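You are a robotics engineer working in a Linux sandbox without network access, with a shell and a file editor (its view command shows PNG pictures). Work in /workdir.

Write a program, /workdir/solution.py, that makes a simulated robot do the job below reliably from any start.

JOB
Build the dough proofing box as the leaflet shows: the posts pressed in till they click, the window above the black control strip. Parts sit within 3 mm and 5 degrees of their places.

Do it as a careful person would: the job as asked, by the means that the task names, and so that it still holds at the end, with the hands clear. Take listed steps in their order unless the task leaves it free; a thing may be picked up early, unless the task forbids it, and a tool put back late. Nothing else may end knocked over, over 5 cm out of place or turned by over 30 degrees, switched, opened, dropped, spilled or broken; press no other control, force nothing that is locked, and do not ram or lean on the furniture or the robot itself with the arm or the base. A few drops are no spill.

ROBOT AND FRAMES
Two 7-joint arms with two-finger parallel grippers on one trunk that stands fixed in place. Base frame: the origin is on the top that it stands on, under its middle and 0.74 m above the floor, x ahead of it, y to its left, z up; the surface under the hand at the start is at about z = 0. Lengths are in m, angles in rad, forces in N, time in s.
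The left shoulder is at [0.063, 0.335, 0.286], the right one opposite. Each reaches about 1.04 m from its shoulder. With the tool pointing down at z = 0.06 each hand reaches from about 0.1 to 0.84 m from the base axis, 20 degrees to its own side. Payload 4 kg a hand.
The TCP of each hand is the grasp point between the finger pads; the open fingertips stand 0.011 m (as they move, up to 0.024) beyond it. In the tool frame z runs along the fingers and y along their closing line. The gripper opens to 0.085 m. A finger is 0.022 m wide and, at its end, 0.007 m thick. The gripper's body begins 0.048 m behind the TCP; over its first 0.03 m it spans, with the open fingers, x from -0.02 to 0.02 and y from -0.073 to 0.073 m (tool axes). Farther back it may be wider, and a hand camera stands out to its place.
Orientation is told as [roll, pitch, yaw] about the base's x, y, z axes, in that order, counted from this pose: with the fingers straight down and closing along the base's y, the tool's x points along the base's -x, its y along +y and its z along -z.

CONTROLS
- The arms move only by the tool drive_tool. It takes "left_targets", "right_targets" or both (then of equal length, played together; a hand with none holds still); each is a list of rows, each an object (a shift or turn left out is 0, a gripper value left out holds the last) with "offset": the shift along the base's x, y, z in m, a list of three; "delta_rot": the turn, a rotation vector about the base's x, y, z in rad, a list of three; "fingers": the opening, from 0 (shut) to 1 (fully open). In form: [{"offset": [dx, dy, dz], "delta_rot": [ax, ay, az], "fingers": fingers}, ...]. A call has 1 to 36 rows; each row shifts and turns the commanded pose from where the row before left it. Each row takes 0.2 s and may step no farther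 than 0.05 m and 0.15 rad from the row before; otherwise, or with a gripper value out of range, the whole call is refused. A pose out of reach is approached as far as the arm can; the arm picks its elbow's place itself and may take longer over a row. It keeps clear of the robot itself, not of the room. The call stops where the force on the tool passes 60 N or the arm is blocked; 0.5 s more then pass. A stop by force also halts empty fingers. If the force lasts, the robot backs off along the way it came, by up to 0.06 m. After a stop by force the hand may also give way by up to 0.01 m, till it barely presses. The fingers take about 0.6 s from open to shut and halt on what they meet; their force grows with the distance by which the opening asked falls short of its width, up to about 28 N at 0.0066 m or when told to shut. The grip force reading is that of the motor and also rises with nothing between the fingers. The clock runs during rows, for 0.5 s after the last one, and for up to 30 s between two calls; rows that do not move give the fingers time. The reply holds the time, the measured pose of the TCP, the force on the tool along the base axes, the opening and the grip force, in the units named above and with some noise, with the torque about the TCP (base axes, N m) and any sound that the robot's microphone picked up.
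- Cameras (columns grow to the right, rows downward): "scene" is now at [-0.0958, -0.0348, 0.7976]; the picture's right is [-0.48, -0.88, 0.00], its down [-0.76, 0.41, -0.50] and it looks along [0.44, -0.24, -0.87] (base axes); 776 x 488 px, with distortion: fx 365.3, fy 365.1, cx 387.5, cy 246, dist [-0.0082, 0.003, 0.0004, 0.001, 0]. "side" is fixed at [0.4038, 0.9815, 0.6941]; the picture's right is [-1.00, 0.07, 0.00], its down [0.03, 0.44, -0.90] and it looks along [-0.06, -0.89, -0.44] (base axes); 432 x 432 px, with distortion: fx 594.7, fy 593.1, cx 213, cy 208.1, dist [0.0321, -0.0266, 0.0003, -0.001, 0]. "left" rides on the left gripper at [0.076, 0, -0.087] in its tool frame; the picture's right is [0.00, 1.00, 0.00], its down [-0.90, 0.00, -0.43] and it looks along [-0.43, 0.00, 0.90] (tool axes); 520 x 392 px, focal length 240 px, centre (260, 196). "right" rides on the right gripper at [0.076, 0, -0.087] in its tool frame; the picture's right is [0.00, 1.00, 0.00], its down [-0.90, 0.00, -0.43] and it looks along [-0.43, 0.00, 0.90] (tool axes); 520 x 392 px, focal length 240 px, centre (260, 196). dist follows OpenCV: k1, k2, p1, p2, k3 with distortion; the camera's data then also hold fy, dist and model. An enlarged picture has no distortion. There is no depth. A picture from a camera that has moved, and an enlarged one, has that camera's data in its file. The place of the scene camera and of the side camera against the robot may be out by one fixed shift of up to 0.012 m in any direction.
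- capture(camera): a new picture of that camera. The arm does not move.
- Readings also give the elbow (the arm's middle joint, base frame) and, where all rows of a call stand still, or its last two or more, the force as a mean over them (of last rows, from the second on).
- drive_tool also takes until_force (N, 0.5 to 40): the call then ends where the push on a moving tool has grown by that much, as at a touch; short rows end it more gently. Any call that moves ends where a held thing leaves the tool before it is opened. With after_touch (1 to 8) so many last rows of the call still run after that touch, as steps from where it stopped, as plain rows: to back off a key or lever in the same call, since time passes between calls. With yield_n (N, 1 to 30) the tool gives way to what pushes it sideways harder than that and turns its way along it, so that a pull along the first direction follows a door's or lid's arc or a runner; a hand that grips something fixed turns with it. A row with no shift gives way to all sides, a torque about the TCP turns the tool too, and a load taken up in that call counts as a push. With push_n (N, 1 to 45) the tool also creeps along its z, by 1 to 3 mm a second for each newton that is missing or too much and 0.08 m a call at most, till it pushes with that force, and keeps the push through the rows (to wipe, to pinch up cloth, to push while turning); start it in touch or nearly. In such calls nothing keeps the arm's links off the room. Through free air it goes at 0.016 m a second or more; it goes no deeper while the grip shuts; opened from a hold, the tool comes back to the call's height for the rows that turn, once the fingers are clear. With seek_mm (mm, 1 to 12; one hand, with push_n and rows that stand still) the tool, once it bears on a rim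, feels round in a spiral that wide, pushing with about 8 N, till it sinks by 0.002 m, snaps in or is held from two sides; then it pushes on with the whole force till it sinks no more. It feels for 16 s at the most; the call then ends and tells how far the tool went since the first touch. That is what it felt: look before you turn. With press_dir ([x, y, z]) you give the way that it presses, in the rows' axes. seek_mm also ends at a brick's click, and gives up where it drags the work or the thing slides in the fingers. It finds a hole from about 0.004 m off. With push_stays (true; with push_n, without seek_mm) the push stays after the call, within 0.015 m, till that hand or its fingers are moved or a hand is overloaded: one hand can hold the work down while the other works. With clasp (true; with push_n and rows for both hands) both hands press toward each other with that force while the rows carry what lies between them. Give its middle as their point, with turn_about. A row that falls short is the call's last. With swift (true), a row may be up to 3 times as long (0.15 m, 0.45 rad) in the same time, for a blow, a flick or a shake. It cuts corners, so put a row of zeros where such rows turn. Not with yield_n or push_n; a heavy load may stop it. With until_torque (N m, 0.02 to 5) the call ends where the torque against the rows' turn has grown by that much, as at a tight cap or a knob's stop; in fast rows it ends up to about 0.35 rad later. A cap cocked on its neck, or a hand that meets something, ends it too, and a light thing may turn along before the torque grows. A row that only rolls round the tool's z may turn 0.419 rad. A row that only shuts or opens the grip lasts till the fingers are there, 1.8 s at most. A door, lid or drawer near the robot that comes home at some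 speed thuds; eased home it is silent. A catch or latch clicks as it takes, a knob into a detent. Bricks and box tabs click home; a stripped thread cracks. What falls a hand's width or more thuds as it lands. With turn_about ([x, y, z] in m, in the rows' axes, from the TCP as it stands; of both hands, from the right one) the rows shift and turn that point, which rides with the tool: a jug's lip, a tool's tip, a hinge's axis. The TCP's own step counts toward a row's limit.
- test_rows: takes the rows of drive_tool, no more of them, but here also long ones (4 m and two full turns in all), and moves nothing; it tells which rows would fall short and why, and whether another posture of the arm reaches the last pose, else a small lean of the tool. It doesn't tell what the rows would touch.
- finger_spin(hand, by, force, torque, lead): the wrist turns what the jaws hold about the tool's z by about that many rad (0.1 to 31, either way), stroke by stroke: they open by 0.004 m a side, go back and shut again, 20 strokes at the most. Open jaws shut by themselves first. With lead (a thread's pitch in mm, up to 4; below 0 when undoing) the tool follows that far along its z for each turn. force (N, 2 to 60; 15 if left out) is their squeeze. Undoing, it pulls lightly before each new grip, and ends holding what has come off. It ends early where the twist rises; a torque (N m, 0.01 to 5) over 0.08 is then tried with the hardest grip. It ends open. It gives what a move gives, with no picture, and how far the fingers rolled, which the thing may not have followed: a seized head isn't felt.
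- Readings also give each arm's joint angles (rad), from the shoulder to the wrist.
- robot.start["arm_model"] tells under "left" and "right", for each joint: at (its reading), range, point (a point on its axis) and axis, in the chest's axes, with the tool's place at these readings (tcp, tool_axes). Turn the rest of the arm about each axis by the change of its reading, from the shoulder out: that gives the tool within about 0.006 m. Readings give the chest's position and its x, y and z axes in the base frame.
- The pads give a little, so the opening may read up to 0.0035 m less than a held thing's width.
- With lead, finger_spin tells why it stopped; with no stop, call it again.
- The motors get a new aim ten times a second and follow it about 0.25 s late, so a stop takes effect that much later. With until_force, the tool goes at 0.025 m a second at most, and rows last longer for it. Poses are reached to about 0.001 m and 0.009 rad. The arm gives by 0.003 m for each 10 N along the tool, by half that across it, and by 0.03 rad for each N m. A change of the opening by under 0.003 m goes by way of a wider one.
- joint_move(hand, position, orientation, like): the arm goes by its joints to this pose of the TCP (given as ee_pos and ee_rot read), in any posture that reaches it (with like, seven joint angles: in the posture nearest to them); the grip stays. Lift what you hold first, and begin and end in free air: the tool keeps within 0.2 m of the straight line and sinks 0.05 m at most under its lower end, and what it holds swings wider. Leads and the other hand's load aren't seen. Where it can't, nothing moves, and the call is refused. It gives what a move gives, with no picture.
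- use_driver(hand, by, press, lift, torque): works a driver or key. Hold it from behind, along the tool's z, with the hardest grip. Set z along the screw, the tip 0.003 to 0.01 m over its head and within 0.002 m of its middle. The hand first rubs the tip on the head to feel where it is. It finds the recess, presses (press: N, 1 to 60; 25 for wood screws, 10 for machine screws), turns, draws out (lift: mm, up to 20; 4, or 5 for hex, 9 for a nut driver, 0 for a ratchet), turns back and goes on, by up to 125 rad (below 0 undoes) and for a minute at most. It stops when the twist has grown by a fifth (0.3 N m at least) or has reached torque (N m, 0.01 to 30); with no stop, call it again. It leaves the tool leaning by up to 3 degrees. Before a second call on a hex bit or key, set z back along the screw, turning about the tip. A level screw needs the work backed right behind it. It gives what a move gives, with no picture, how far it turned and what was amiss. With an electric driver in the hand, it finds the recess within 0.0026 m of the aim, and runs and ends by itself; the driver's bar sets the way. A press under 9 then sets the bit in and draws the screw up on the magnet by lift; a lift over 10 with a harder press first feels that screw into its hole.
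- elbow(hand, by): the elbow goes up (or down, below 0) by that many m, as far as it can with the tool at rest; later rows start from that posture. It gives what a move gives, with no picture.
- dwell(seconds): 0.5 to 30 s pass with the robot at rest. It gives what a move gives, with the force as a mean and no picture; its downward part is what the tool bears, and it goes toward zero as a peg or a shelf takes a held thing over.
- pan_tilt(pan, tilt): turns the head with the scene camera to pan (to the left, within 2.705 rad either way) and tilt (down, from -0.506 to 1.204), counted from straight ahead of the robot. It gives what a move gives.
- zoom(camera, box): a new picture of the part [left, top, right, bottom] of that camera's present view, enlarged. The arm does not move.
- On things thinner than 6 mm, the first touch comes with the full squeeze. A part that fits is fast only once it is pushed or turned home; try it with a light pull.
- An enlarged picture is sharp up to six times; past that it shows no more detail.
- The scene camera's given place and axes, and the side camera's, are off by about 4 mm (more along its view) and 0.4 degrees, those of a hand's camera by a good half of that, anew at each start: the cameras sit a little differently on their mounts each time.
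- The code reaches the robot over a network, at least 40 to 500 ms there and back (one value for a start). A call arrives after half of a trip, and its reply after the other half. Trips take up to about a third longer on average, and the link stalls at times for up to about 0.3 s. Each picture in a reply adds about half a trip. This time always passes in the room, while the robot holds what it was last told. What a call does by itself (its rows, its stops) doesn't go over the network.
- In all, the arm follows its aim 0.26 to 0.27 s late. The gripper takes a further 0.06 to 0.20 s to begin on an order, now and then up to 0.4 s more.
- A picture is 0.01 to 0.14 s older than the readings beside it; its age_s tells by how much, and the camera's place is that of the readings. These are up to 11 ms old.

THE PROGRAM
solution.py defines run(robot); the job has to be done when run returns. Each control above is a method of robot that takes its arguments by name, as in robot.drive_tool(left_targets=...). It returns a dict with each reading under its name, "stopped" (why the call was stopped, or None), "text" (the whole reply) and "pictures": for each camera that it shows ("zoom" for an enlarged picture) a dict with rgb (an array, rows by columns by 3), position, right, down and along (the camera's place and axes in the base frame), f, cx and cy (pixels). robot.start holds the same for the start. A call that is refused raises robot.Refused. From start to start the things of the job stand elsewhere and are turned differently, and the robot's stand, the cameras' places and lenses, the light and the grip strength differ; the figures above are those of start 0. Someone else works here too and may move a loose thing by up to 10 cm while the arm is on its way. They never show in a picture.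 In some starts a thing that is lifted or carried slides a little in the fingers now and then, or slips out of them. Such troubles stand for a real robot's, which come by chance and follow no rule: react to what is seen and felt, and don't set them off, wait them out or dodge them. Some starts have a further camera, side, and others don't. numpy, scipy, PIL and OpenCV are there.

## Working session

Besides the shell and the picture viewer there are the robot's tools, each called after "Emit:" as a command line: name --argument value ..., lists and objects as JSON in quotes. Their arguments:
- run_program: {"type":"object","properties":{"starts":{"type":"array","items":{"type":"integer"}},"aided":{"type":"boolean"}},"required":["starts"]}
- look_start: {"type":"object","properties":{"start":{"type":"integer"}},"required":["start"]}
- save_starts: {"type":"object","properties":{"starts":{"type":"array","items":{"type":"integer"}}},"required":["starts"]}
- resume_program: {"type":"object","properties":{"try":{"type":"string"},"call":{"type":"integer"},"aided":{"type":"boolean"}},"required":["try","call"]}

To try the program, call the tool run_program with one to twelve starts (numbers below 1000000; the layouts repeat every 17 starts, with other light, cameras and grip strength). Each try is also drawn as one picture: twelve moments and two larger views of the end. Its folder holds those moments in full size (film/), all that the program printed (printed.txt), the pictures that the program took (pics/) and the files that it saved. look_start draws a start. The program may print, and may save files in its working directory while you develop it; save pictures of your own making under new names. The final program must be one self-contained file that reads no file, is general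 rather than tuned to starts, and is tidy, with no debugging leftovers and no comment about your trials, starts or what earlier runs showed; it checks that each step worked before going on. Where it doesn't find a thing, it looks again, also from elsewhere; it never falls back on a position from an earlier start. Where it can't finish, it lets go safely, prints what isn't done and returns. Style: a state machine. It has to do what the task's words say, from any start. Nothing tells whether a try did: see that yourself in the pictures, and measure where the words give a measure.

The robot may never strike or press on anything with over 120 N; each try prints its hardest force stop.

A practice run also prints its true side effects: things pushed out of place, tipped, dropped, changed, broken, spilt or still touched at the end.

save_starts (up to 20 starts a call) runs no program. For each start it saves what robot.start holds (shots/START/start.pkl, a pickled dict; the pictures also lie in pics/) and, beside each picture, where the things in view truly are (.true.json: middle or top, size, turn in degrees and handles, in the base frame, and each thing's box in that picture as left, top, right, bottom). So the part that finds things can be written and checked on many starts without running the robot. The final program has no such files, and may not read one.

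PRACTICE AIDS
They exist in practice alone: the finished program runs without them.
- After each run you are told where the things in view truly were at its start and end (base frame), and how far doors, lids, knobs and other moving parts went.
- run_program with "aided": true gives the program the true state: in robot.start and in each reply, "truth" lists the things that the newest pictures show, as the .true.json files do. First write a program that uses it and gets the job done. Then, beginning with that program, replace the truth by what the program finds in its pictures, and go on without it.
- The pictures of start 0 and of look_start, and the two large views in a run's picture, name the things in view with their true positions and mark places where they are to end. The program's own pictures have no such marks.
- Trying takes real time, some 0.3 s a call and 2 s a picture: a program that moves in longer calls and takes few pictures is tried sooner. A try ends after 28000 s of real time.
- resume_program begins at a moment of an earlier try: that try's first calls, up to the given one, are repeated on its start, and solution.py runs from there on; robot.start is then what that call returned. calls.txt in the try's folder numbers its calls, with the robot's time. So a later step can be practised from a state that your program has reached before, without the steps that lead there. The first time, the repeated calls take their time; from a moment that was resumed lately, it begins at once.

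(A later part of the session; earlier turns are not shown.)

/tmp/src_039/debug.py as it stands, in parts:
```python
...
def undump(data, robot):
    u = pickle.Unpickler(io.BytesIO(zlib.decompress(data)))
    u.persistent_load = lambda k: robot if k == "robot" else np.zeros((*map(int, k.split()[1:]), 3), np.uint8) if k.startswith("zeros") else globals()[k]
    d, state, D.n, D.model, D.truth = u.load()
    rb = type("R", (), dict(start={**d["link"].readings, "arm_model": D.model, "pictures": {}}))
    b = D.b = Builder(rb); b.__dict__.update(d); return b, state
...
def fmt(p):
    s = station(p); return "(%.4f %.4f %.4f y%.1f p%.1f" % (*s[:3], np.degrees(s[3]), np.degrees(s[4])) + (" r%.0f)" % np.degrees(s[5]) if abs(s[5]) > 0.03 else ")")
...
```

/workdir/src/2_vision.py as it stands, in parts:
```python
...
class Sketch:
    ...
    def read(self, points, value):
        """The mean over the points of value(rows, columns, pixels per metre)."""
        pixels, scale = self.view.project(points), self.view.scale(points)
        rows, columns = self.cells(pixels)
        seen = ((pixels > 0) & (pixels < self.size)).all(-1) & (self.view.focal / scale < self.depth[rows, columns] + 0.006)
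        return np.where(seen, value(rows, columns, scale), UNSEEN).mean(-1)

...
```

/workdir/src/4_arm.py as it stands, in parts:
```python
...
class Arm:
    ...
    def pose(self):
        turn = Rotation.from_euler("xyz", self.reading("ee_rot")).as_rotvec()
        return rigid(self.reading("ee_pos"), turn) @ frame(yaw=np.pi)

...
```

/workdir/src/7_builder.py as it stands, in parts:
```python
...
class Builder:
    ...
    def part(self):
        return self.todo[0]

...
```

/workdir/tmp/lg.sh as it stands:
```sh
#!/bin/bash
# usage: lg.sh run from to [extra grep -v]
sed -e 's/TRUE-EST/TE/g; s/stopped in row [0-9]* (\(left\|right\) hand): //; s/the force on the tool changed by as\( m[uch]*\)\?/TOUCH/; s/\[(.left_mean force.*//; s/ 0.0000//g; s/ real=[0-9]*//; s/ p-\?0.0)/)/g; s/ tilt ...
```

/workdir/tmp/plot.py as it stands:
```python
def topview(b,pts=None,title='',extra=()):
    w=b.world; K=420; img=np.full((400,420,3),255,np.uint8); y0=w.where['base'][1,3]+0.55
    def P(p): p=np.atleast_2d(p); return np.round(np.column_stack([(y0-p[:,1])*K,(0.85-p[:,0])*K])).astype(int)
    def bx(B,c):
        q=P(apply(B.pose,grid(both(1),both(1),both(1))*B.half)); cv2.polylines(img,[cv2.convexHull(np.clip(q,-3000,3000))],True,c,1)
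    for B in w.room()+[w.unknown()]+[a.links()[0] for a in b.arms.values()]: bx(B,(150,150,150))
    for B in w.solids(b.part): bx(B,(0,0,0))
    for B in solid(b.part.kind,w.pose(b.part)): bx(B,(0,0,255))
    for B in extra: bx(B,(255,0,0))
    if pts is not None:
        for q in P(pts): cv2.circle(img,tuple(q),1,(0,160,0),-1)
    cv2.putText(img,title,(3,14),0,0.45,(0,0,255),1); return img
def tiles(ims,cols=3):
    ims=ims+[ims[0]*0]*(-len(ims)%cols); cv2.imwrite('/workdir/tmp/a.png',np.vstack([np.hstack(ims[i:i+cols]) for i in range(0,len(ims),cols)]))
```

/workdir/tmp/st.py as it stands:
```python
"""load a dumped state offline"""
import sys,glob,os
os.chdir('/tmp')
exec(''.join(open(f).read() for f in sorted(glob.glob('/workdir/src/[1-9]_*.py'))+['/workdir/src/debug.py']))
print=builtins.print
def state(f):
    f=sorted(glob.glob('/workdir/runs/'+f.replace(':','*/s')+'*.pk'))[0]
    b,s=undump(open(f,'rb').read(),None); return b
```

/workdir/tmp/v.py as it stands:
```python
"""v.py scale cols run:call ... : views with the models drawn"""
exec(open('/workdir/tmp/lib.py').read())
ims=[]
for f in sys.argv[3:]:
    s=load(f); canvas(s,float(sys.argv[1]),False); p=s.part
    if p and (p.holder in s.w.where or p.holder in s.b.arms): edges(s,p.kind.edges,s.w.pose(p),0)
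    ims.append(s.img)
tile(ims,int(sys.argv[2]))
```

```bash
cd /workdir; cat src/3_things.py
```

```text
# ---------------------------------------------------------------- the things, and how they look

BASE_SIZE = (0.2242, 0.1742, 0.039)
BASE_TOP = 0.034
SOCKET_X, SOCKET_Y, SOCKET_HALF, SOCKET_FLOOR = 0.095, 0.070, 0.0103, 0.014
STRIP_Y = -0.0795
POST_SIZE, POST_CORE, POST_FOOT = (0.0197, 0.0197, 0.135), 0.0043, 0.02
POST_TOP = SOCKET_FLOOR + POST_SIZE[2]
PANEL_HEIGHT, PANEL_THICKNESS, LONG_PANEL, SHORT_PANEL = 0.1145, 0.004, 0.179, 0.129
PAN_SIZE, PAN_ROUNDING = (0.095, 0.056, 0.016), 0.009
RACK_SIZE = (0.152, 0.106, 0.030)
SLATS, SLAT_HALF, SLAT_FOOT = (-0.047, -0.0157, 0.0157, 0.047), 0.006, 0.021
LID_SIZE = (0.223, 0.173, 0.038)
LID_PLUG, LID_TOP = 0.008, 0.0108
POST_STAND_SIZE = (0.21, 0.0593, 0.026)
PANEL_STAND_SIZE = (0.14, 0.164, 0.03)
SLOT_FLOOR, RIB_SIZE, RIBS_SIZE = 0.008, (0.104, 0.018, 0.03), (0.104, 0.144, 0.03)
POST_SLOTS = (-0.0825, -0.0275, 0.0275, 0.0825)
PANEL_SLOTS = (-0.063, -0.021, 0.021, 0.063)
LEAFLET_WIDTH, LEAFLET_LENGTH, LEAFLET_SLOPE = 0.42, 0.3, 1.085
TABLE_DEPTH, TABLE_TOP = 0.8, Box(frame(z=-0.5), np.array([3, 3, 0.5]))
SIDES = np.array([(1, 0, 0), (-1, 0, 0), (0, 1, 0), (0, -1, 0)])


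def table_cues(margin):
    """The table's right, back and front edges, counted from its back right corner."""
    right = grid(np.linspace(-0.76, -0.04, 20), 0, 0)
    back = grid(0, np.linspace(0.04, 1.3, 25), 0)
    front = back - [TABLE_DEPTH, 0, 0]
    return [Cue(WARM, 0.2, points + np.multiply(inward, margin), points - np.multiply(inward, margin))
            for points, inward in ((right, (0, 1, 0)), (back, (-1, 0, 0)), (front, (1, 0, 0)))]


def leaflet_board(pose):
    """The frame of a leaflet's sloping board: x across it, y up it."""
    return pose @ rigid((0, 0, 0), (LEAFLET_SLOPE, 0, 0))


def leaflet_cues(margin):
    board = leaflet_board(np.eye(4))

    def foot(offset):
        return apply(board, grid(spread(0.19, 12), -offset, 0))

    def sides(offset, low, high):
        return apply(board, grid(both(LEAFLET_WIDTH / 2 + offset), np.linspace(low, high, 6), 0))

    def head(offset):
        return apply(board, grid(spread(0.19, 8), LEAFLET_LENGTH + offset, 0))

    return [Cue(COOL, 0.35, foot(-margin), foot(margin)),
            Cue(BLUE, 0.4, sides(-margin, 0.015, 0.13), sides(margin, 0.015, 0.13)),
            Cue(BLUE, 0.15, np.concatenate([sides(-margin, 0.15, 0.28), head(-margin)]),
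                np.concatenate([sides(margin, 0.15, 0.28), head(margin)]))]


def base_cues(margin):
    sockets = grid(both(SOCKET_X), both(SOCKET_Y), BASE_TOP)
    beside = np.concatenate([sockets * [1, 0.6, 1], sockets * [0.65, 1, 1]])
    return [Cue(COOL, 0.35, *outline(BASE_SIZE[0] / 2, BASE_SIZE[1] / 2, (0, BASE_TOP), margin)),
            Cue(LIGHT, 0.35, beside, np.tile(sockets, (2, 1)))]


def corner_cues(margin):
    """The tops of the four posts on the base, and the slats of the rack between them."""
    tops = grid(both(SOCKET_X), both(SOCKET_Y), POST_TOP)
    blocks = (tops[:, None] + grid(both(1), both(1), 0) * max(0.0085 - margin, 0.002)).reshape(-1, 3)
    slats, ends = grid(spread(0.05, 5), SLATS, BASE_TOP + RACK_SIZE[2]), grid(both(1), SLATS, BASE_TOP + RACK_SIZE[2])
    return [Cue(GREEN, 0.15, blocks, stacked(blocks, grid(both(0.025), both(0.025), 0))),
            Cue(WARM, 0.3, *[stacked(slats, grid(0, both(aside), 0)) for aside in (max(SLAT_HALF - margin, 0), 0.0157)]),
            Cue(WARM, 0.3, ends * [RACK_SIZE[0] / 2 - margin, 1, 1], ends * [RACK_SIZE[0] / 2 + margin, 1, 1])]


def strip_cues():
    strip = grid(spread(0.06, 9), (STRIP_Y - BASE_SIZE[1] / 2) / 2, BASE_TOP)
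    return [Cue(LIGHT, 1.0, strip * [1, -1, 1], strip)]


def lid_cues(margin):
    around = grid(both(0.035), both(0.035), LID_TOP)
    knob = grid(both(0.005), both(0.005), LID_SIZE[2] - 0.004)
    return [Cue(COOL, 0.35, *outline(LID_SIZE[0] / 2, LID_SIZE[1] / 2, LID_TOP, margin)),
            Cue(GREEN, 0.25, knob, around)]


def pan_cues(margin):
    inner, outer = outline(PAN_SIZE[0] / 2, PAN_SIZE[1] / 2, (0.004, PAN_SIZE[2]), margin)
    return [Cue(COOL, 0.35, inner[side], outer[side]) for side in (slice(0, 14, 2), slice(1, 14, 2), slice(14, 24))]


def rack_cues(margin):
    along, top = spread(0.05, 5), RACK_SIZE[2]
    slats = grid(along, SLATS, top)
    ends = grid(both(1), SLATS, 1)
    half = RACK_SIZE[0] / 2
    return [Cue(LIGHT, 0.35, slats, slats + [0, 0.0157, 0]), Cue(LIGHT, 0.35, slats, slats - [0, 0.0157, 0]),
            Cue(LIGHT, 0.35, ends * [half - margin, 1, top], stacked(ends * [half + margin, 1, top], grid(0, 0, (0, -top)))),
            Cue(YELLOW, 0.06, slats, slats * [1, 0, 0] + np.sign(slats) * [0, 0.09, 0])]


def post_stand_cues(slots):
    """The stand with posts in these slots."""
    def model(margin):
        posts = grid(slots, 0, np.linspace(0.04, 0.135, 6))
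        half = np.array(POST_STAND_SIZE) / 2
        return [Cue(GREEN, 0.35, posts, stacked(posts, [(0.0275, 0, 0), (-0.0275, 0, 0), (0, 0.03, 0), (0, -0.03, 0)])),
                Cue(LIGHT, 0.25, *outline(half[0], half[1], POST_STAND_SIZE[2], margin))]
    return model


def panel_stand_cues(panels):
    """The stand with white panels, given as (slot, length), in it."""
    def model(margin):
        top = SLOT_FLOOR + PANEL_HEIGHT
        cues = [Cue(LIGHT, 0.15, *outline(PANEL_STAND_SIZE[0] / 2, PANEL_STAND_SIZE[1] / 2, SLOT_FLOOR, margin))]
        for slot, length in panels:
            rim = grid(spread(length / 2 - margin, 8), slot, top)
            face = grid(both(length / 2 - margin), slot, np.linspace(0.07, top - 0.005, 3))
            cues.append(Cue(BLUE, 0.15, np.concatenate([rim, rim, face]),
                            np.concatenate([rim + [0, 0.013, 0], rim - [0, 0.013, 0],
                                            face + np.sign(face) * [2 * margin, 0, 0]])))
        return cues
    return model


def upper(outward):
    return outward[2] > 0


def top_edges(size, tint, trim=0.004, radius=0.0):
    """The upper edges that outline a block of this size."""
    high = np.array(size) * [0.5, 0.5, 1]
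    return lambda eye: silhouette(high * [-1, -1, 0], high, eye, tint, trim, radius, keep=upper)


def base_edges(eye):
    """The base's upper outline, the black strip's inner edge and the near rims of the sockets."""
    high = np.array([BASE_SIZE[0] / 2, BASE_SIZE[1] / 2, BASE_TOP])
    edges = silhouette(high * [-1, -1, 0], high, eye, BLUE, 0.006, 0.003, keep=lambda out: out[2] > 0 and out[1] >= 0)
    edges.append(edge((-0.07, STRIP_Y, BASE_TOP), (0.07, STRIP_Y, BASE_TOP), (0, -1, 0), LIGHT))
    for socket in grid(both(SOCKET_X), both(SOCKET_Y), BASE_TOP):
        for side in SIDES:
            if (eye - socket) @ side > SOCKET_HALF:
                middle, along = socket + SOCKET_HALF * side, 0.008 * np.cross(side, (0, 0, 1))
                edges.append(edge(middle - along, middle + along, -side, LIGHT, spacing=0.003))
    return edges


def rack_edges(eye):
    half, top = RACK_SIZE[0] / 2, RACK_SIZE[2]
    return [line for y in SLATS
            for line in silhouette((-half, y - SLAT_HALF, SLAT_FOOT), (half, y + SLAT_HALF, top), eye,
                                   (0.7, 0.5, -1.2), spacing=0.0027, keep=lambda out: out[2] > 0 or out[1] == 0)]


def post_edges(eye, buried=0.0):
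    """A post's sides, the corner blocks and the core at its top, and its foot unless that is buried."""
    half, top, tint = POST_SIZE[0] / 2, POST_SIZE[2], (-1, 0, 0)
    edges = silhouette((-half, -half, buried), (half, half, top), eye, tint, spacing=0.004, keep=lambda out: out[2] == 0)
    for side in SIDES:
        along, up = np.cross(side, (0, 0, 1)), np.array([0, 0, top])
        spans = [(half * side + up, *span) for span in ((-0.009, -0.0055), (0.0055, 0.009)) if eye @ side < half]
        spans += [(POST_CORE * side + up, -0.003, 0.003)] * bool(eye @ side < -0.02)
        spans += [(0.0094 * side, -0.008, 0.008)] * bool(eye @ side > 0.02 and not buried)
        edges += [edge(middle + first * along, middle + last * along, side, tint, spacing=0.001)
                  for middle, first, last in spans]
    return edges


def pan_edges(eye):
    """The pan's rounded rim: its outer edge, or its inner one where the eye sees the wall from outside."""
    straight = np.array([*(np.array(PAN_SIZE[:2]) / 2 - PAN_ROUNDING), 0])
    edges = []
    for angle in np.radians(np.arange(0, 360, 30)):
        side, along = np.round(frame(yaw=angle)[:3, :2].T, 6)
        middle = straight * np.sign(side) + PAN_ROUNDING * side + [0, 0, PAN_SIZE[2] - 0.0003]
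        inner = (eye - middle) @ side > 0
        middle -= (0.0016 if inner else 0.0008) * side
        reach = along * (0.002 if along[:2].all() else np.abs(along) @ straight)
        edges.append(edge(middle - reach, middle + reach, side, (0, -inner.astype(int), 0), spacing=0.003))
    return edges


def lid_edges(eye):
    high = np.array([LID_SIZE[0] / 2, LID_SIZE[1] / 2, LID_TOP])
    return silhouette((-high[0], -high[1], LID_PLUG), high, eye, BLUE, 0.004)


def panel_edges(length):
    """A panel's outline and the two ends of its top."""
    high = np.array([length / 2, PANEL_THICKNESS / 2, PANEL_HEIGHT])
    ends = [edge(high * [side, -0.3, 1], high * [side, 0.3, 1], (side, 0, 0), spacing=0.0001) for side in both(1)]
    return lambda eye: ends + silhouette(high * [-1, -1, 0], high, eye, (0, 0, 0), trim=0.005, spacing=0.003)


def loose_post_edges(eye):
    """A post seen from any side: its outline, and its grooves, which end above its foot."""
    half, top = POST_SIZE[0] / 2, POST_SIZE[2]
    edges = silhouette((-half, -half, 0), (half, half, top), eye, (0, 0, 0), spacing=0.002)
    for side in SIDES[SIDES @ unit(eye - [0, 0, top / 2]) > 0.4]:
        across, foot = 0.003 * np.cross(side, (0, 0, 1)), half * side + [0, 0, POST_FOOT]
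        edges.append(edge(foot - across, foot + across, (0, 0, 1), spacing=0.001))
        edges += [edge(foot + rim, foot + rim + [0, 0, top - POST_FOOT], unit(rim), spacing=0.004) for rim in both(across)]
    return edges


def rectangle(half):
    """The sides of the rectangle between the two half sizes that aren't zero."""
    wires = np.unique(wire_frame(Box(np.eye(4), np.array(half))), axis=0)
    return wires[lengths(wires) > 0]


def groove_contrast(views, pose):
    """How plainly the views show grooves near the top of a post in this pose."""
    patch = grid(spread(0.006, 7), POST_SIZE[1] / 2, POST_SIZE[2] - np.linspace(0.004, POST_FOOT - 0.005, 5))
    contrasts = []
    for view in views:
        image = view.layer(LIGHT, 0)
        for face in pose @ frame(yaw=POST.turns):
            points = apply(face, patch)
            if unit(view.eye - points.mean(0)) @ face[:3, 1] > 0.3:
                contrasts.append(np.ptp(sample(image, view.project(points)).reshape(7, 5).mean(1)))
    return np.median([contrast for contrast in contrasts if np.isfinite(contrast)] or [0])


def plate_shape(size, height):
    wires = rectangle((size[0] / 2, size[1] / 2, 0)) + [0, 0, height]
    return Shape(wires, grid(both(size[0] / 4), both(size[1] / 4), height), COOL, 0.3)


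def panel_shape(length):
    wires = rectangle((length / 2, 0, PANEL_HEIGHT / 2)) + [0, 0, PANEL_HEIGHT / 2]
    return Shape(wires, grid(spread(0.35 * length, 3), 0, (0.02, 0.057, 0.095)), COOL, 0.3)


POST_SHAPE = Shape(wire_frame(block(np.eye(4), POST_SIZE)), grid(0, 0, np.linspace(0.01, 0.125, 6)), GREEN, 0.65)
RACK_SHAPE = Shape(np.concatenate([rectangle((RACK_SIZE[0] / 2, SLAT_HALF, 0)) + [0, y, RACK_SIZE[2]] for y in SLATS]),
                   grid(both(0.04), SLATS, RACK_SIZE[2]), LIGHT, 0.5)


@dataclass(frozen=True, eq=False)
class Kind:
    """How a kind of part looks, and how it is gripped and seated. Heights are those of the part's foot."""
    size: tuple
    edges: object
    shape: Shape
    grip_height: float          # of the TCP above the foot
    width: float                # opening that holds it
    gape: float                 # opening that passes over it
    headings: int               # evenly spaced turns of the hand that can grip it
    symmetry: int               # evenly spaced turns at which it fits its seat
    offsets: tuple              # where along it the fingers may grip
    look_height: float          # how far above the grip the hand stands to see it whole
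    entry: float                # height over the table at which it starts to enter its seat
    slack: float                # how far above its seat a touch may stop it once it has entered
    push: float                 # the force that takes it over the lead-in of its seat

    @property
    def turns(self):
        return np.arange(self.symmetry) * 2 * np.pi / self.symmetry

    @property
    def centre(self):
        return frame(z=self.size[2] / 2)

    @property
    def upended(self):
        return self.centre @ frame(pitch=np.pi) @ inverse(self.centre)

    @property
    def flips(self):
        """The ways up in which it is the same."""
        return np.array([np.eye(4), self.upended] if self in PANELS else [np.eye(4)])

    @property
    def rise(self):
        """How far above a grip the hand has to be able to stand."""
        return max(self.entry + 0.03, self.look_height) + 0.01

    @property
    def slender(self):
        """Whether it may fall over, and may be passed from hand to hand."""
        return self is POST or self in PANELS

    def laid_flat(self, pose):
        """The nearest pose in which it lies on the table with its thinnest way up."""
        middle = pose @ self.centre
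        axis = np.argmax((np.abs(middle[2, :3]) + 1) * np.isclose(self.size, min(self.size)))
        up = middle[:3, axis] * np.copysign(1, middle[2, axis])
        turn = unit(np.cross(up, (0, 0, 1))) * np.arccos(min(up[2], 1))
        return rigid((*middle[:2, 3], min(self.size) / 2), turn) @ frame(*-middle[:3, 3]) @ pose


PAN = Kind(PAN_SIZE, pan_edges, plate_shape(PAN_SIZE, PAN_SIZE[2]),
           0.022, 0.056, 0.078, 2, 2, (0, -0.02, 0.02), 0.12, 0.039, 0.012, 4)
RACK = Kind(RACK_SIZE, rack_edges, RACK_SHAPE, 0.039, 0.0435, 0.050, 2, 2, (0, -0.02, 0.02), 0.15, 0.039, 0.008, 4)
POST = Kind(POST_SIZE, post_edges, POST_SHAPE, 0.125, 0.02, 0.04, 4, 4, (0,), 0.12, BASE_TOP, 0.013, 9)
LONG, SHORT = (Kind((length, PANEL_THICKNESS, PANEL_HEIGHT), panel_edges(length), panel_shape(length),
                    0.106, PANEL_THICKNESS, 0.032, 2, 2, (0, -0.015, 0.015), 0.13, POST_TOP, 0.033, 6)
               for length in (LONG_PANEL, SHORT_PANEL))
LID = Kind(LID_SIZE, lid_edges, plate_shape(LID_SIZE, LID_TOP), 0.040, 0.029, 0.064, 12, 2, (0,), 0.2, POST_TOP, 0.004, 5)
PANELS = (LONG, SHORT)
LID_SEAT = POST_TOP - LID_PLUG


@dataclass(eq=False)
class Part:
    """A part lies at `offset` in the frame of its `holder`: itself, a stand, the base or a hand."""
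    name: str
    kind: Kind
    seats: list
    holder: str
    offset: np.ndarray
    grip: np.ndarray = None     # the pose in its frame at which a hand took it
    astray: bool = False        # it has lain, or lies, otherwise than it was set out


def solid(kind, pose):
    """The boxes that closely enclose a part."""
    sizes = [(*LID_SIZE[:2], LID_TOP), (LID.width, LID.width, LID_SIZE[2])] if kind is LID else [kind.size]
    return [block(pose, size) for size in sizes]


def parts_in_order():
    """The parts in the order of the leaflet's steps, each with the seats that suit it in the base's frame."""
    def loose(name, kind, height):
        return Part(name, kind, [frame(z=height)], name, np.eye(4))

    def panel(name, kind, slot, *seats):
        return Part(name, kind, [frame(x, y, BASE_TOP, yaw) for x, y, yaw in seats],
                    "panel stand", frame(0, PANEL_SLOTS[slot], SLOT_FLOOR))

    sockets = list(frame(*grid(both(SOCKET_X), both(SOCKET_Y), SOCKET_FLOOR).T))
    sides = [(x, 0, np.pi / 2) for x in both(SOCKET_X)]
    return [loose("pan", PAN, BASE_TOP), loose("rack", RACK, BASE_TOP),
            *[Part(f"post {number}", POST, sockets, "post stand", frame(x, 0, SLOT_FLOOR))
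              for number, x in enumerate(POST_SLOTS[::-1], 1)],
            panel("back panel", LONG, 3, (0, SOCKET_Y, 0)),
            panel("side panel 1", SHORT, 2, *sides), panel("side panel 2", SHORT, 1, *sides),
            panel("window", LONG, 0, (0, -SOCKET_Y, 0)),
            loose("lid", LID, LID_SEAT)]
```

```bash
cd /workdir; bash tmp/lg.sh 041_start89 0 2000 | grep -v "measure base\|find base" | tail -42 | cut -c1-260; ls runs/041_start89 | head -100 | tr '\n' ' '; cat tmp/lib.py
```

```text
#233 t=417 APPROACH post 3
 #238 measure post stand 1.00/94 w1.00 [ 0.1 -1.3 -0.6 -0.9] TE(-0.7 1.2 0.6 y0.2)
 #238 find post stand 0.025 0.68 (0.3551 -0.0466 y-81.1) TE(-1.7 -0.9 0.0 y0.1)
 #238 measure post stand 1.00/94 w1.00 [-1. -2.1 -0.6 -0.9] TE(-0.7 1.2 0.6 y0.2)
 #240 measure post stand 1.00/92 w1.00 [-0.1 0. -0.6 -0.4] TE(-0.6 1.2 0.6 y0.2)
 #240 find post stand 0.025 0.65 (0.3539 -0.0449 y-81.2) TE(0.1 0.1 0.0 y0.2)
 #240 measure post stand 1.00/91 w1.00 [ 0.7 -1.1 -0.5 -0.3] TE(-0.6 1.2 0.5 y0.2)
 #242 l (0.3492 -0.0195 0.1330 y-81.2 p-0.2) F [-0.5, 0.2, -0.3] T [0.0, -0.02, 0.0] op 0.0394 
 #246 l (0.3491 -0.0186 0.1323 y-81.2 p0.4) F [0.4, 0.3, 0.2] T [-0.01, -0.02, 0.0] op 0.0199 
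#246 t=443 LIFT post 3
#247 t=446 CARRY post 3
INJECT post 3 12 of 20
 #248 l (0.2509 -0.2383 0.2698 y-113.3 p0.6) F [0.3, 0.8, -0.2] T [-0.01, 0.01, 0.01] op 0.0503 [('heard', 'thud')]
 #249 l (0.2509 -0.2382 0.2700 y-113.3 p0.6) F [0.6, -0.2, 0.2] T [0.01, 0.0, 0.0] op 0.0 
Trouble: the post 3 has left the fingers
#249 t=451 LOST post 3
#250 t=452 LOCATE post 3
 #268 spot (0.2747 -0.2073 0.0673 y-1.5 p-144.9 r106) TE(-0.1 0.7 -0.7 y-16.5)
 #283 confirm True 0.89/702 (0.2746 -0.2069 0.0675 y71.5 p0.2) tilt 0 TE(-0.3 0.6 0.5 y0.5) ['0.92', '0.00']
 plan Fetch left cost 1.33 reach(0.0000 0.1250 y-90.0) grip(0.0000 0.1250 y-90.0) 
#283 t=520 APPROACH post 3
 #288 l (0.2746 -0.2067 0.1246 y-18.4 p0.1) F [0.0, 0.4, 0.1] T [-0.03, -0.01, 0.02] op 0.04 
 #292 l (0.2747 -0.2068 0.1249 y-18.9 p0.1) F [0.7, 0.0, 1.0] T [0.0, -0.03, -0.01] op 0.0199 
#292 t=544 LIFT post 3
#293 t=546 CARRY post 3
#293 t=546 INSPECT post 3
 #294 l (0.4833 0.4448 0.3612 y35.8 p0.1) F [-1.2, 0.3, 1.1] T [-0.09, -0.06, 0.03] op 0.0 the held thing left the tool; the comma [('heard', 'thud')]
Trouble: the post 3 has left the fingers
#295 t=556 LOST post 3
 #296 l (0.1530 0.6537 0.3589 y74.1) F [-0.5, -0.4, 1.0] T [-0.01, 0.01, 0.01] op 0.0401 
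#296 t=558 LOCATE post 3
 #312 spot
 #328 spot
 #344 spot
 #361 spot (0.2383 -0.3417 0.0483 y146.2 p15.4 r89) TE(-116.4 13.6 -88.4 y10.8)
 #378 confirm False 1.00/1 (0.2382 -0.3417 0.0483 y146.0 p15.4 r89) tilt 90 TE(-116.7 13.6 -88.1 y11.0) ['0.42', '0.28']
 #393 spot (0.2756 -0.3581 0.0545 y-27.1 p5.8 r92) TE(68.6 35.4 87.9 y4.1) (0.2268 -0.0750 0.0216 y-75.6 p-93.0 r-7) TE(69.7 126.4 86.6 y-5.4) (0.2826 -0.3396 0.0714 y-10
 #409 confirm True 0.94/268 (0.2749 -0.3591 0.0548 y160.5 p-5.3 r91) tilt 91 TE(-68.5 29.9 -89.1 y-3.5) ['0.48', '0.19']
Trouble: no arm can take the post 3 to its seat
#409 t=798 GIVE_UP post 3
#409 t=798 FINISH post 3
Not done: post 3, post 4, back panel, side panel 1, side panel 2, window, lid
calls.txt film film.png log.txt pics printed.txt s045_choose.pk s056_lost.pk s057_locate.pk s088_choose.pk s100_carry.pk s102_lost.pk s103_locate.pk s135_choose.pk s148_carry.pk s160_choose.pk s172_carry.pk s184_choose.pk s195_carry.pk s208_choose.pk s220_carry.pk s233_choose.pk s247_carry.pk s249_lost.pk s250_locate.pk s283_choose.pk s293_carry.pk s295_lost.pk s296_locate.pk s409_choose.pk solution.py v000_pan_survey_scene.pkl v004_pan_survey_scene.pkl v005_pan_survey_scene.pkl v007_pan_survey_right.pkl v009_pan_survey_right.pkl v014_pan_calibrate_left.pkl v017_pan_calibrate_left.pkl v020_pan_calibrate_left.pkl v023_pan_calibrate_left.pkl v026_pan_calibrate_left.pkl v032_pan_calibrate_right.pkl v036_pan_calibrate_right.pkl v039_pan_calibrate_right.pkl v042_pan_calibrate_right.pkl v045_pan_calibrate_right.pkl v047_pan_approach_right.pkl v049_pan_approach_right.pkl v060_pan_locate_right.pkl v063_pan_locate_right.pkl v067_pan_locate_right.pkl v070_pan_locate_right.pkl v073_pan_locate_right.pkl v076_pan_locate_right.pkl v079_pan_locate_right.pkl v082_pan_locate_right.pkl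 v085_pan_locate_right.pkl v088_pan_locate_right.pkl v090_pan_approach_right.pkl v092_pan_approach_right.pkl v100_pan_lift_right.pkl v107_pan_locate_right.pkl v110_pan_locate_right.pkl v113_pan_locate_right.pkl v117_pan_locate_right.pkl v120_pan_locate_right.pkl v123_pan_locate_right.pkl v126_pan_locate_right.pkl v129_pan_locate_right.pkl v132_pan_locate_right.pkl v135_pan_locate_right.pkl v138_pan_approach_right.pkl v140_pan_approach_right.pkl v148_pan_lift_right.pkl v150_pan_align_right.pkl v151_pan_align_right.pkl v160_pan_check_right.pkl v162_rack_approach_right.pkl v164_rack_approach_right.pkl v172_rack_lift_right.pkl v174_rack_align_right.pkl v175_rack_align_right.pkl v184_rack_check_right.pkl v186_post1_approach_right.pkl v188_post1_approach_right.pkl v197_post1_align_right.pkl v198_post1_align_right.pkl v208_post1_check_right.pkl v211_post2_approach_right.pkl v213_post2_approach_right.pkl v222_post2_align_right.pkl v223_post2_align_right.pkl v233_post2_check_right.pkl v238_post3_approach_left.pkl v240_post3_approach_left.pkl v255_post3_locate_right.pkl v259_post3_locate_right.pkl v262_post3_locate_right.pkl v265_post3_locate_right.pkl v268_post3_locate_right.pkl import sys,pickle,time,glob,copy,os
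exec(''.join(open(f).read() for f in sorted(glob.glob('/workdir/src/[1-9]_*.py'))))
np.set_printoptions(precision=3,suppress=True,linewidth=200)
NAMES = {"base": "proofer base", "pan": "water pan", "rack": "slatted rack", "lid": "proofer lid", "post stand": "post stand", "panel stand": "panel stand",
         "post": "corner post", "back panel": "long back panel", "side panel": "short side panel", "window": "clear window panel"}
def fmt(p):
    s = station(p); return "(%.4f %.4f %.4f y%.1f p%.1f)" % (*s[:3], np.degrees(s[3]), np.degrees(s[4]))
def versus(T,name, pose, h):
    L = [t for t in T if t["name"] == NAMES[name.rstrip(" 1234")]]
    if not L: return ""
    c = apply(pose, (0, 0, h / 2)); t = min(L, key=lambda t: np.linalg.norm(c - t["centre"]))
    e = (np.array(t["centre"]) - c) @ pose[:3, :3] * 1e3
    return " T-E(%.1f %.1f %.1f y%.1f tilt%d)" % (*e, wrap(t["yaw"] - np.degrees(station(pose)[3]), 90), t["tilt"])
class S: pass
def load(f):
    if not os.path.exists(f): f=sorted(glob.glob('/workdir/runs/'+f.replace(':','*/v')+'*.pkl'))[0]
    d=pickle.load(open(f,'rb')); s=S(); s.d=d; s.f=f
    d['shot']['rgb']=cv2.imdecode(d['shot']['rgb'],1)
    rb=S(); rb.start={**d['readings'],'arm_model':d['model'],'pictures':{}}
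    s.b=b=Builder(rb); w=s.w=b.world; w.where=d['where']; w.leaflets=d['leaflets']
    for p,(h,o) in zip(w.parts,d['parts']): p.holder,p.offset=h,o
    b.eyes.mounts[d['camera']]=d['mount']; s.v=b.eyes.view(d['camera'],d['shot'],d.get('close',False)); s.T=d['truth']
    s.part=([p for p in w.parts if p.name==d['part']] or [None])[0]
    if s.part: b.todo=w.parts[w.parts.index(s.part):]
    return s
def canvas(s,k=2,mask=True):
    img=np.clip(s.v.rgb[:,:,::-1],0,255).astype('u1'); s.k=k
    img=cv2.resize(img,None,fx=k,fy=k,interpolation=cv2.INTER_CUBIC)
    if mask:
        c,_=cv2.findContours(cv2.resize(s.v.hidden,None,fx=k,fy=k,interpolation=cv2.INTER_NEAREST),cv2.RETR_LIST,cv2.CHAIN_APPROX_SIMPLE); cv2.drawContours(img,c,-1,(255,0,255),1)
    cv2.putText(img,'/'.join(s.f.split('/')[-2:])[:-4],(3,14),0,0.5,(0,0,255),1); s.img=img; return img
def dots(s,pix,col,r=1):
    for p in pix:
        if np.isfinite(p).all() and np.abs(p).max()<9999: cv2.circle(s.img,tuple(np.round((p*s.k-0.5)*16).astype(int)),int(r*16),col,-1,cv2.LINE_AA,4)
def edges(s,model,pose,reach=0.003,screens=()):
    E=Edges(*map(np.concatenate,zip(*model(apply(inverse(pose),s.v.eye)))))
    dots(s,s.v.project(apply(pose,E.point)),(0,255,0),0.8)
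    if reach: dots(s,trace(s.v,model,pose,reach,screens)[1],(0,0,255),0.8)
def wire(s,b,col=(255,128,0)):
    P=s.v.project(apply(b.pose,grid(both(1),both(1),both(1))*b.half))*s.k
    for i in range(8):
        for k in(1,2,4):
            if not i&k: cv2.line(s.img,tuple(np.clip(P[i],-9999,9999).astype(int)),tuple(np.clip(P[i|k],-9999,9999).astype(int)),col,1)
def tile(ims,cols,out='/workdir/tmp/a.png'):
    H=max(i.shape[0] for i in ims); W=max(i.shape[1] for i in ims); M=np.zeros(((len(ims)+cols-1)//cols*H,cols*W,3),np.uint8)
    for k,i in enumerate(ims): r,c=divmod(k,cols); M[r*H:r*H+i.shape[0],c*W:c*W+i.shape[1]]=i
    cv2.imwrite(out,M)
def tpose(s,name):
    L=[t for t in s.T if t['name']==NAMES[name]]
    return L and frame(*L[0]['centre'][:2],0,np.radians(L[0]['yaw']))
```

```bash
cd /workdir; cat > tmp/x.py <<'E'
exec(open('/workdir/tmp/st.py').read())
ims=[]
for f in ('041_start98:266','041_start99:487'):
    b=state(f); ims.append(topview(b,title=f)); print(f,b.part.name,fmt(b.world.pose(b.part)@b.part.kind.centre))
import glob
f=sorted(glob.glob('/workdir/runs/041_start89/s*locate*'))[-1]; print(f)
b,s=undump(open(f,'rb').read(),None); ims.append(topview(b,title='89'))
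tiles(ims)
E
python3 tmp/x.py
```

```text
Traceback (most recent call last):
  File "/workdir/tmp/x.py", line 4, in <module>
    b=state(f); ims.append(topview(b,title=f)); print(f,b.part.name,fmt(b.world.pose(b.part)@b.part.kind.centre))
                           ^^^^^^^
NameError: name 'topview' is not defined
```

View /workdir/tmp/a.png

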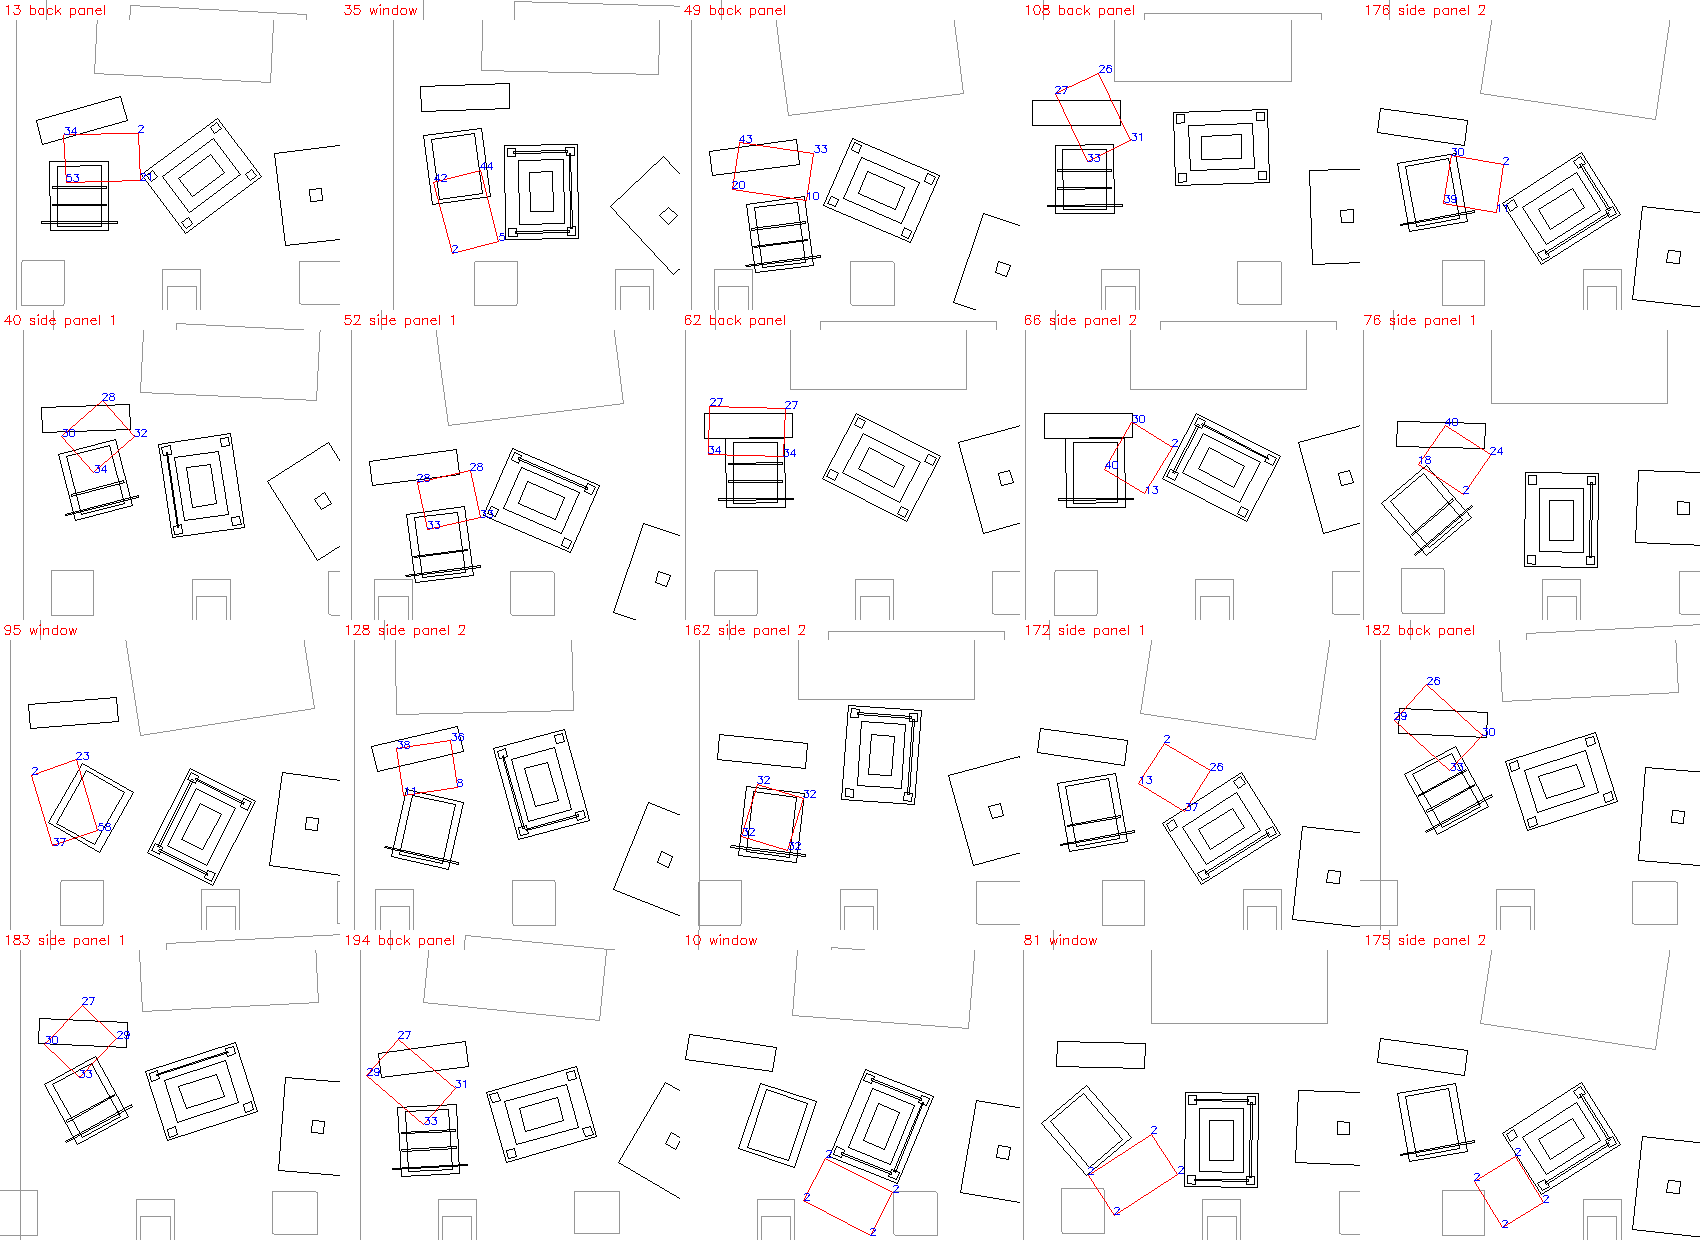

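```bash
cd /workdir; sed -i "1a exec(open('/workdir/tmp/plot.py').read())" tmp/x.py; python3 tmp/x.py; cp tmp/a.png tmp/b.png; python3 tmp/v.py 0.8 4 041_start89:300 041_start89:303 041_start89:306 041_start89:309 041_start89:312 041_start89:409 041_start89:406 041_start89:403 2>&1 | tail -3; ls runs/041_start89/v3[0-2]* runs/041_start89/v29*
```

```text
041_start98:266 post 4 (0.3303 0.3291 0.0098 y-76.8 p0.0 r90)
041_start99:487 side panel 2 (0.1481 0.3958 0.0020 y11.8 p0.0 r90)
/workdir/runs/041_start89/s296_locate.pk
    s=load(f); canvas(s,float(sys.argv[1]),False); p=s.part
  File "<string>", line 16, in load
IndexError: list index out of range
runs/041_start89/v299_post3_locate_left.pkl
runs/041_start89/v303_post3_locate_left.pkl
runs/041_start89/v306_post3_locate_left.pkl
runs/041_start89/v309_post3_locate_left.pkl
runs/041_start89/v312_post3_locate_left.pkl
runs/041_start89/v316_post3_locate_left.pkl
runs/041_start89/v319_post3_locate_left.pkl
runs/041_start89/v322_post3_locate_left.pkl
runs/041_start89/v325_post3_locate_left.pkl
runs/041_start89/v328_post3_locate_left.pkl
```

View /workdir/tmp/b.png

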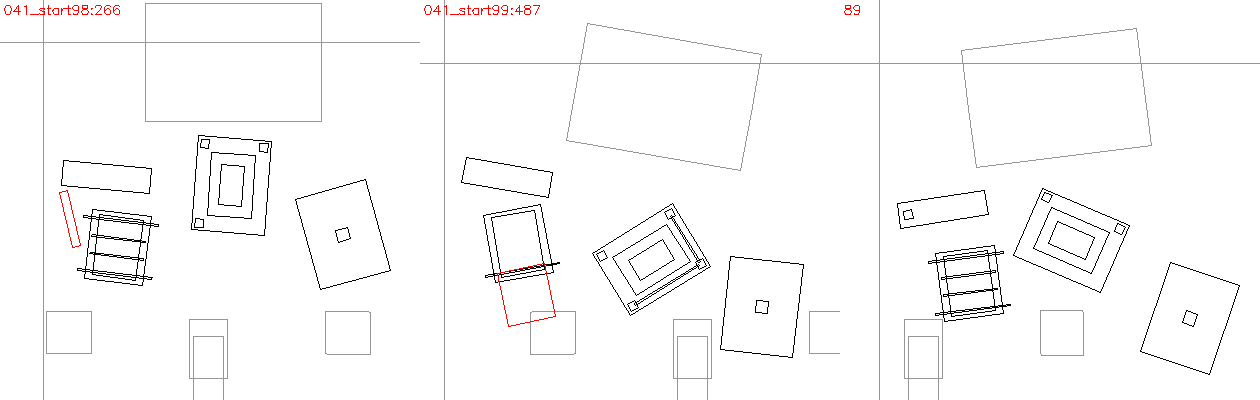

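```bash
cd /workdir; ls runs/041_start98/v2[3-6]* | xargs -n1 basename | tr '\n' ' '; ls runs/041_start99/v4[5-9]* | xargs -n1 basename | tr '\n' ' '; python3 tmp/v.py 0.8 4 041_start89:299 041_start89:306 041_start89:312 041_start89:409 041_start98:005 041_start98:2[34][0-9]_post4_locate 041_start98:266 041_start99:487 2>&1 | tail -3
```

```text
v238_post4_locate_left.pkl v241_post4_locate_left.pkl v244_post4_locate_left.pkl v248_post4_locate_left.pkl v251_post4_locate_left.pkl v254_post4_locate_left.pkl v257_post4_locate_left.pkl v260_post4_locate_left.pkl v263_post4_locate_left.pkl v266_post4_locate_left.pkl v452_sidepanel2_locate_left.pkl v456_sidepanel2_recover_left.pkl v459_sidepanel2_locate_left.pkl v462_sidepanel2_locate_left.pkl v465_sidepanel2_locate_left.pkl v468_sidepanel2_locate_left.pkl v472_sidepanel2_locate_left.pkl v476_sidepanel2_locate_left.pkl v479_sidepanel2_locate_left.pkl v483_sidepanel2_locate_left.pkl v487_sidepanel2_locate_left.pkl     s=load(f); canvas(s,float(sys.argv[1]),False); p=s.part
  File "<string>", line 16, in load
IndexError: list index out of range
```

View /workdir/tmp/a.png

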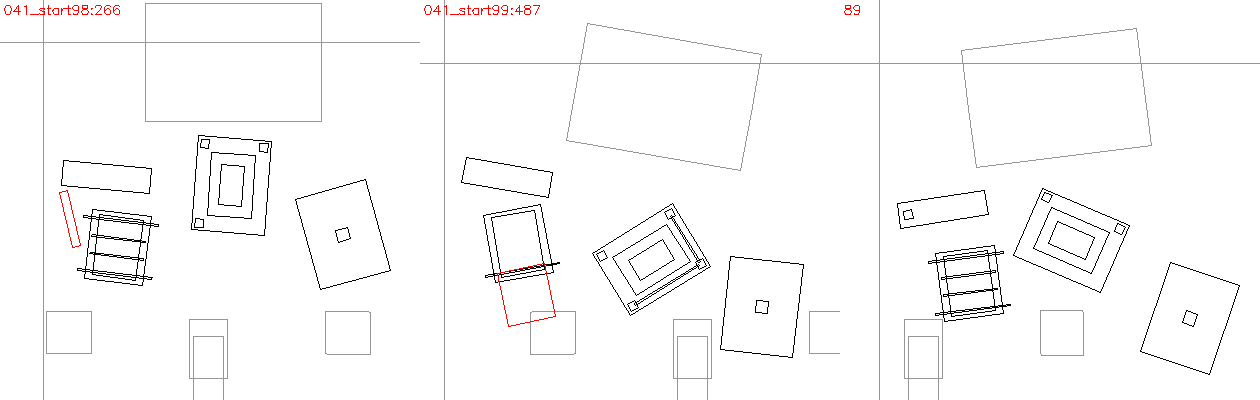

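```bash
cd /workdir; ls runs/041_start98/v00* runs/041_start89/v40* | xargs -n1 basename | tr '\n' ' '; python3 tmp/v.py 0.8 4 041_start89:299 041_start89:306 041_start89:312 041_start89:409 041_start98:000 041_start98:244 041_start98:266 041_start99:487 2>&1 | tail -3
```

```text
v402_post3_locate_right.pkl v405_post3_locate_right.pkl v409_post3_locate_right.pkl v000_pan_survey_scene.pkl v006_pan_survey_scene.pkl v007_pan_survey_scene.pkl v009_pan_survey_right.pkl 
```

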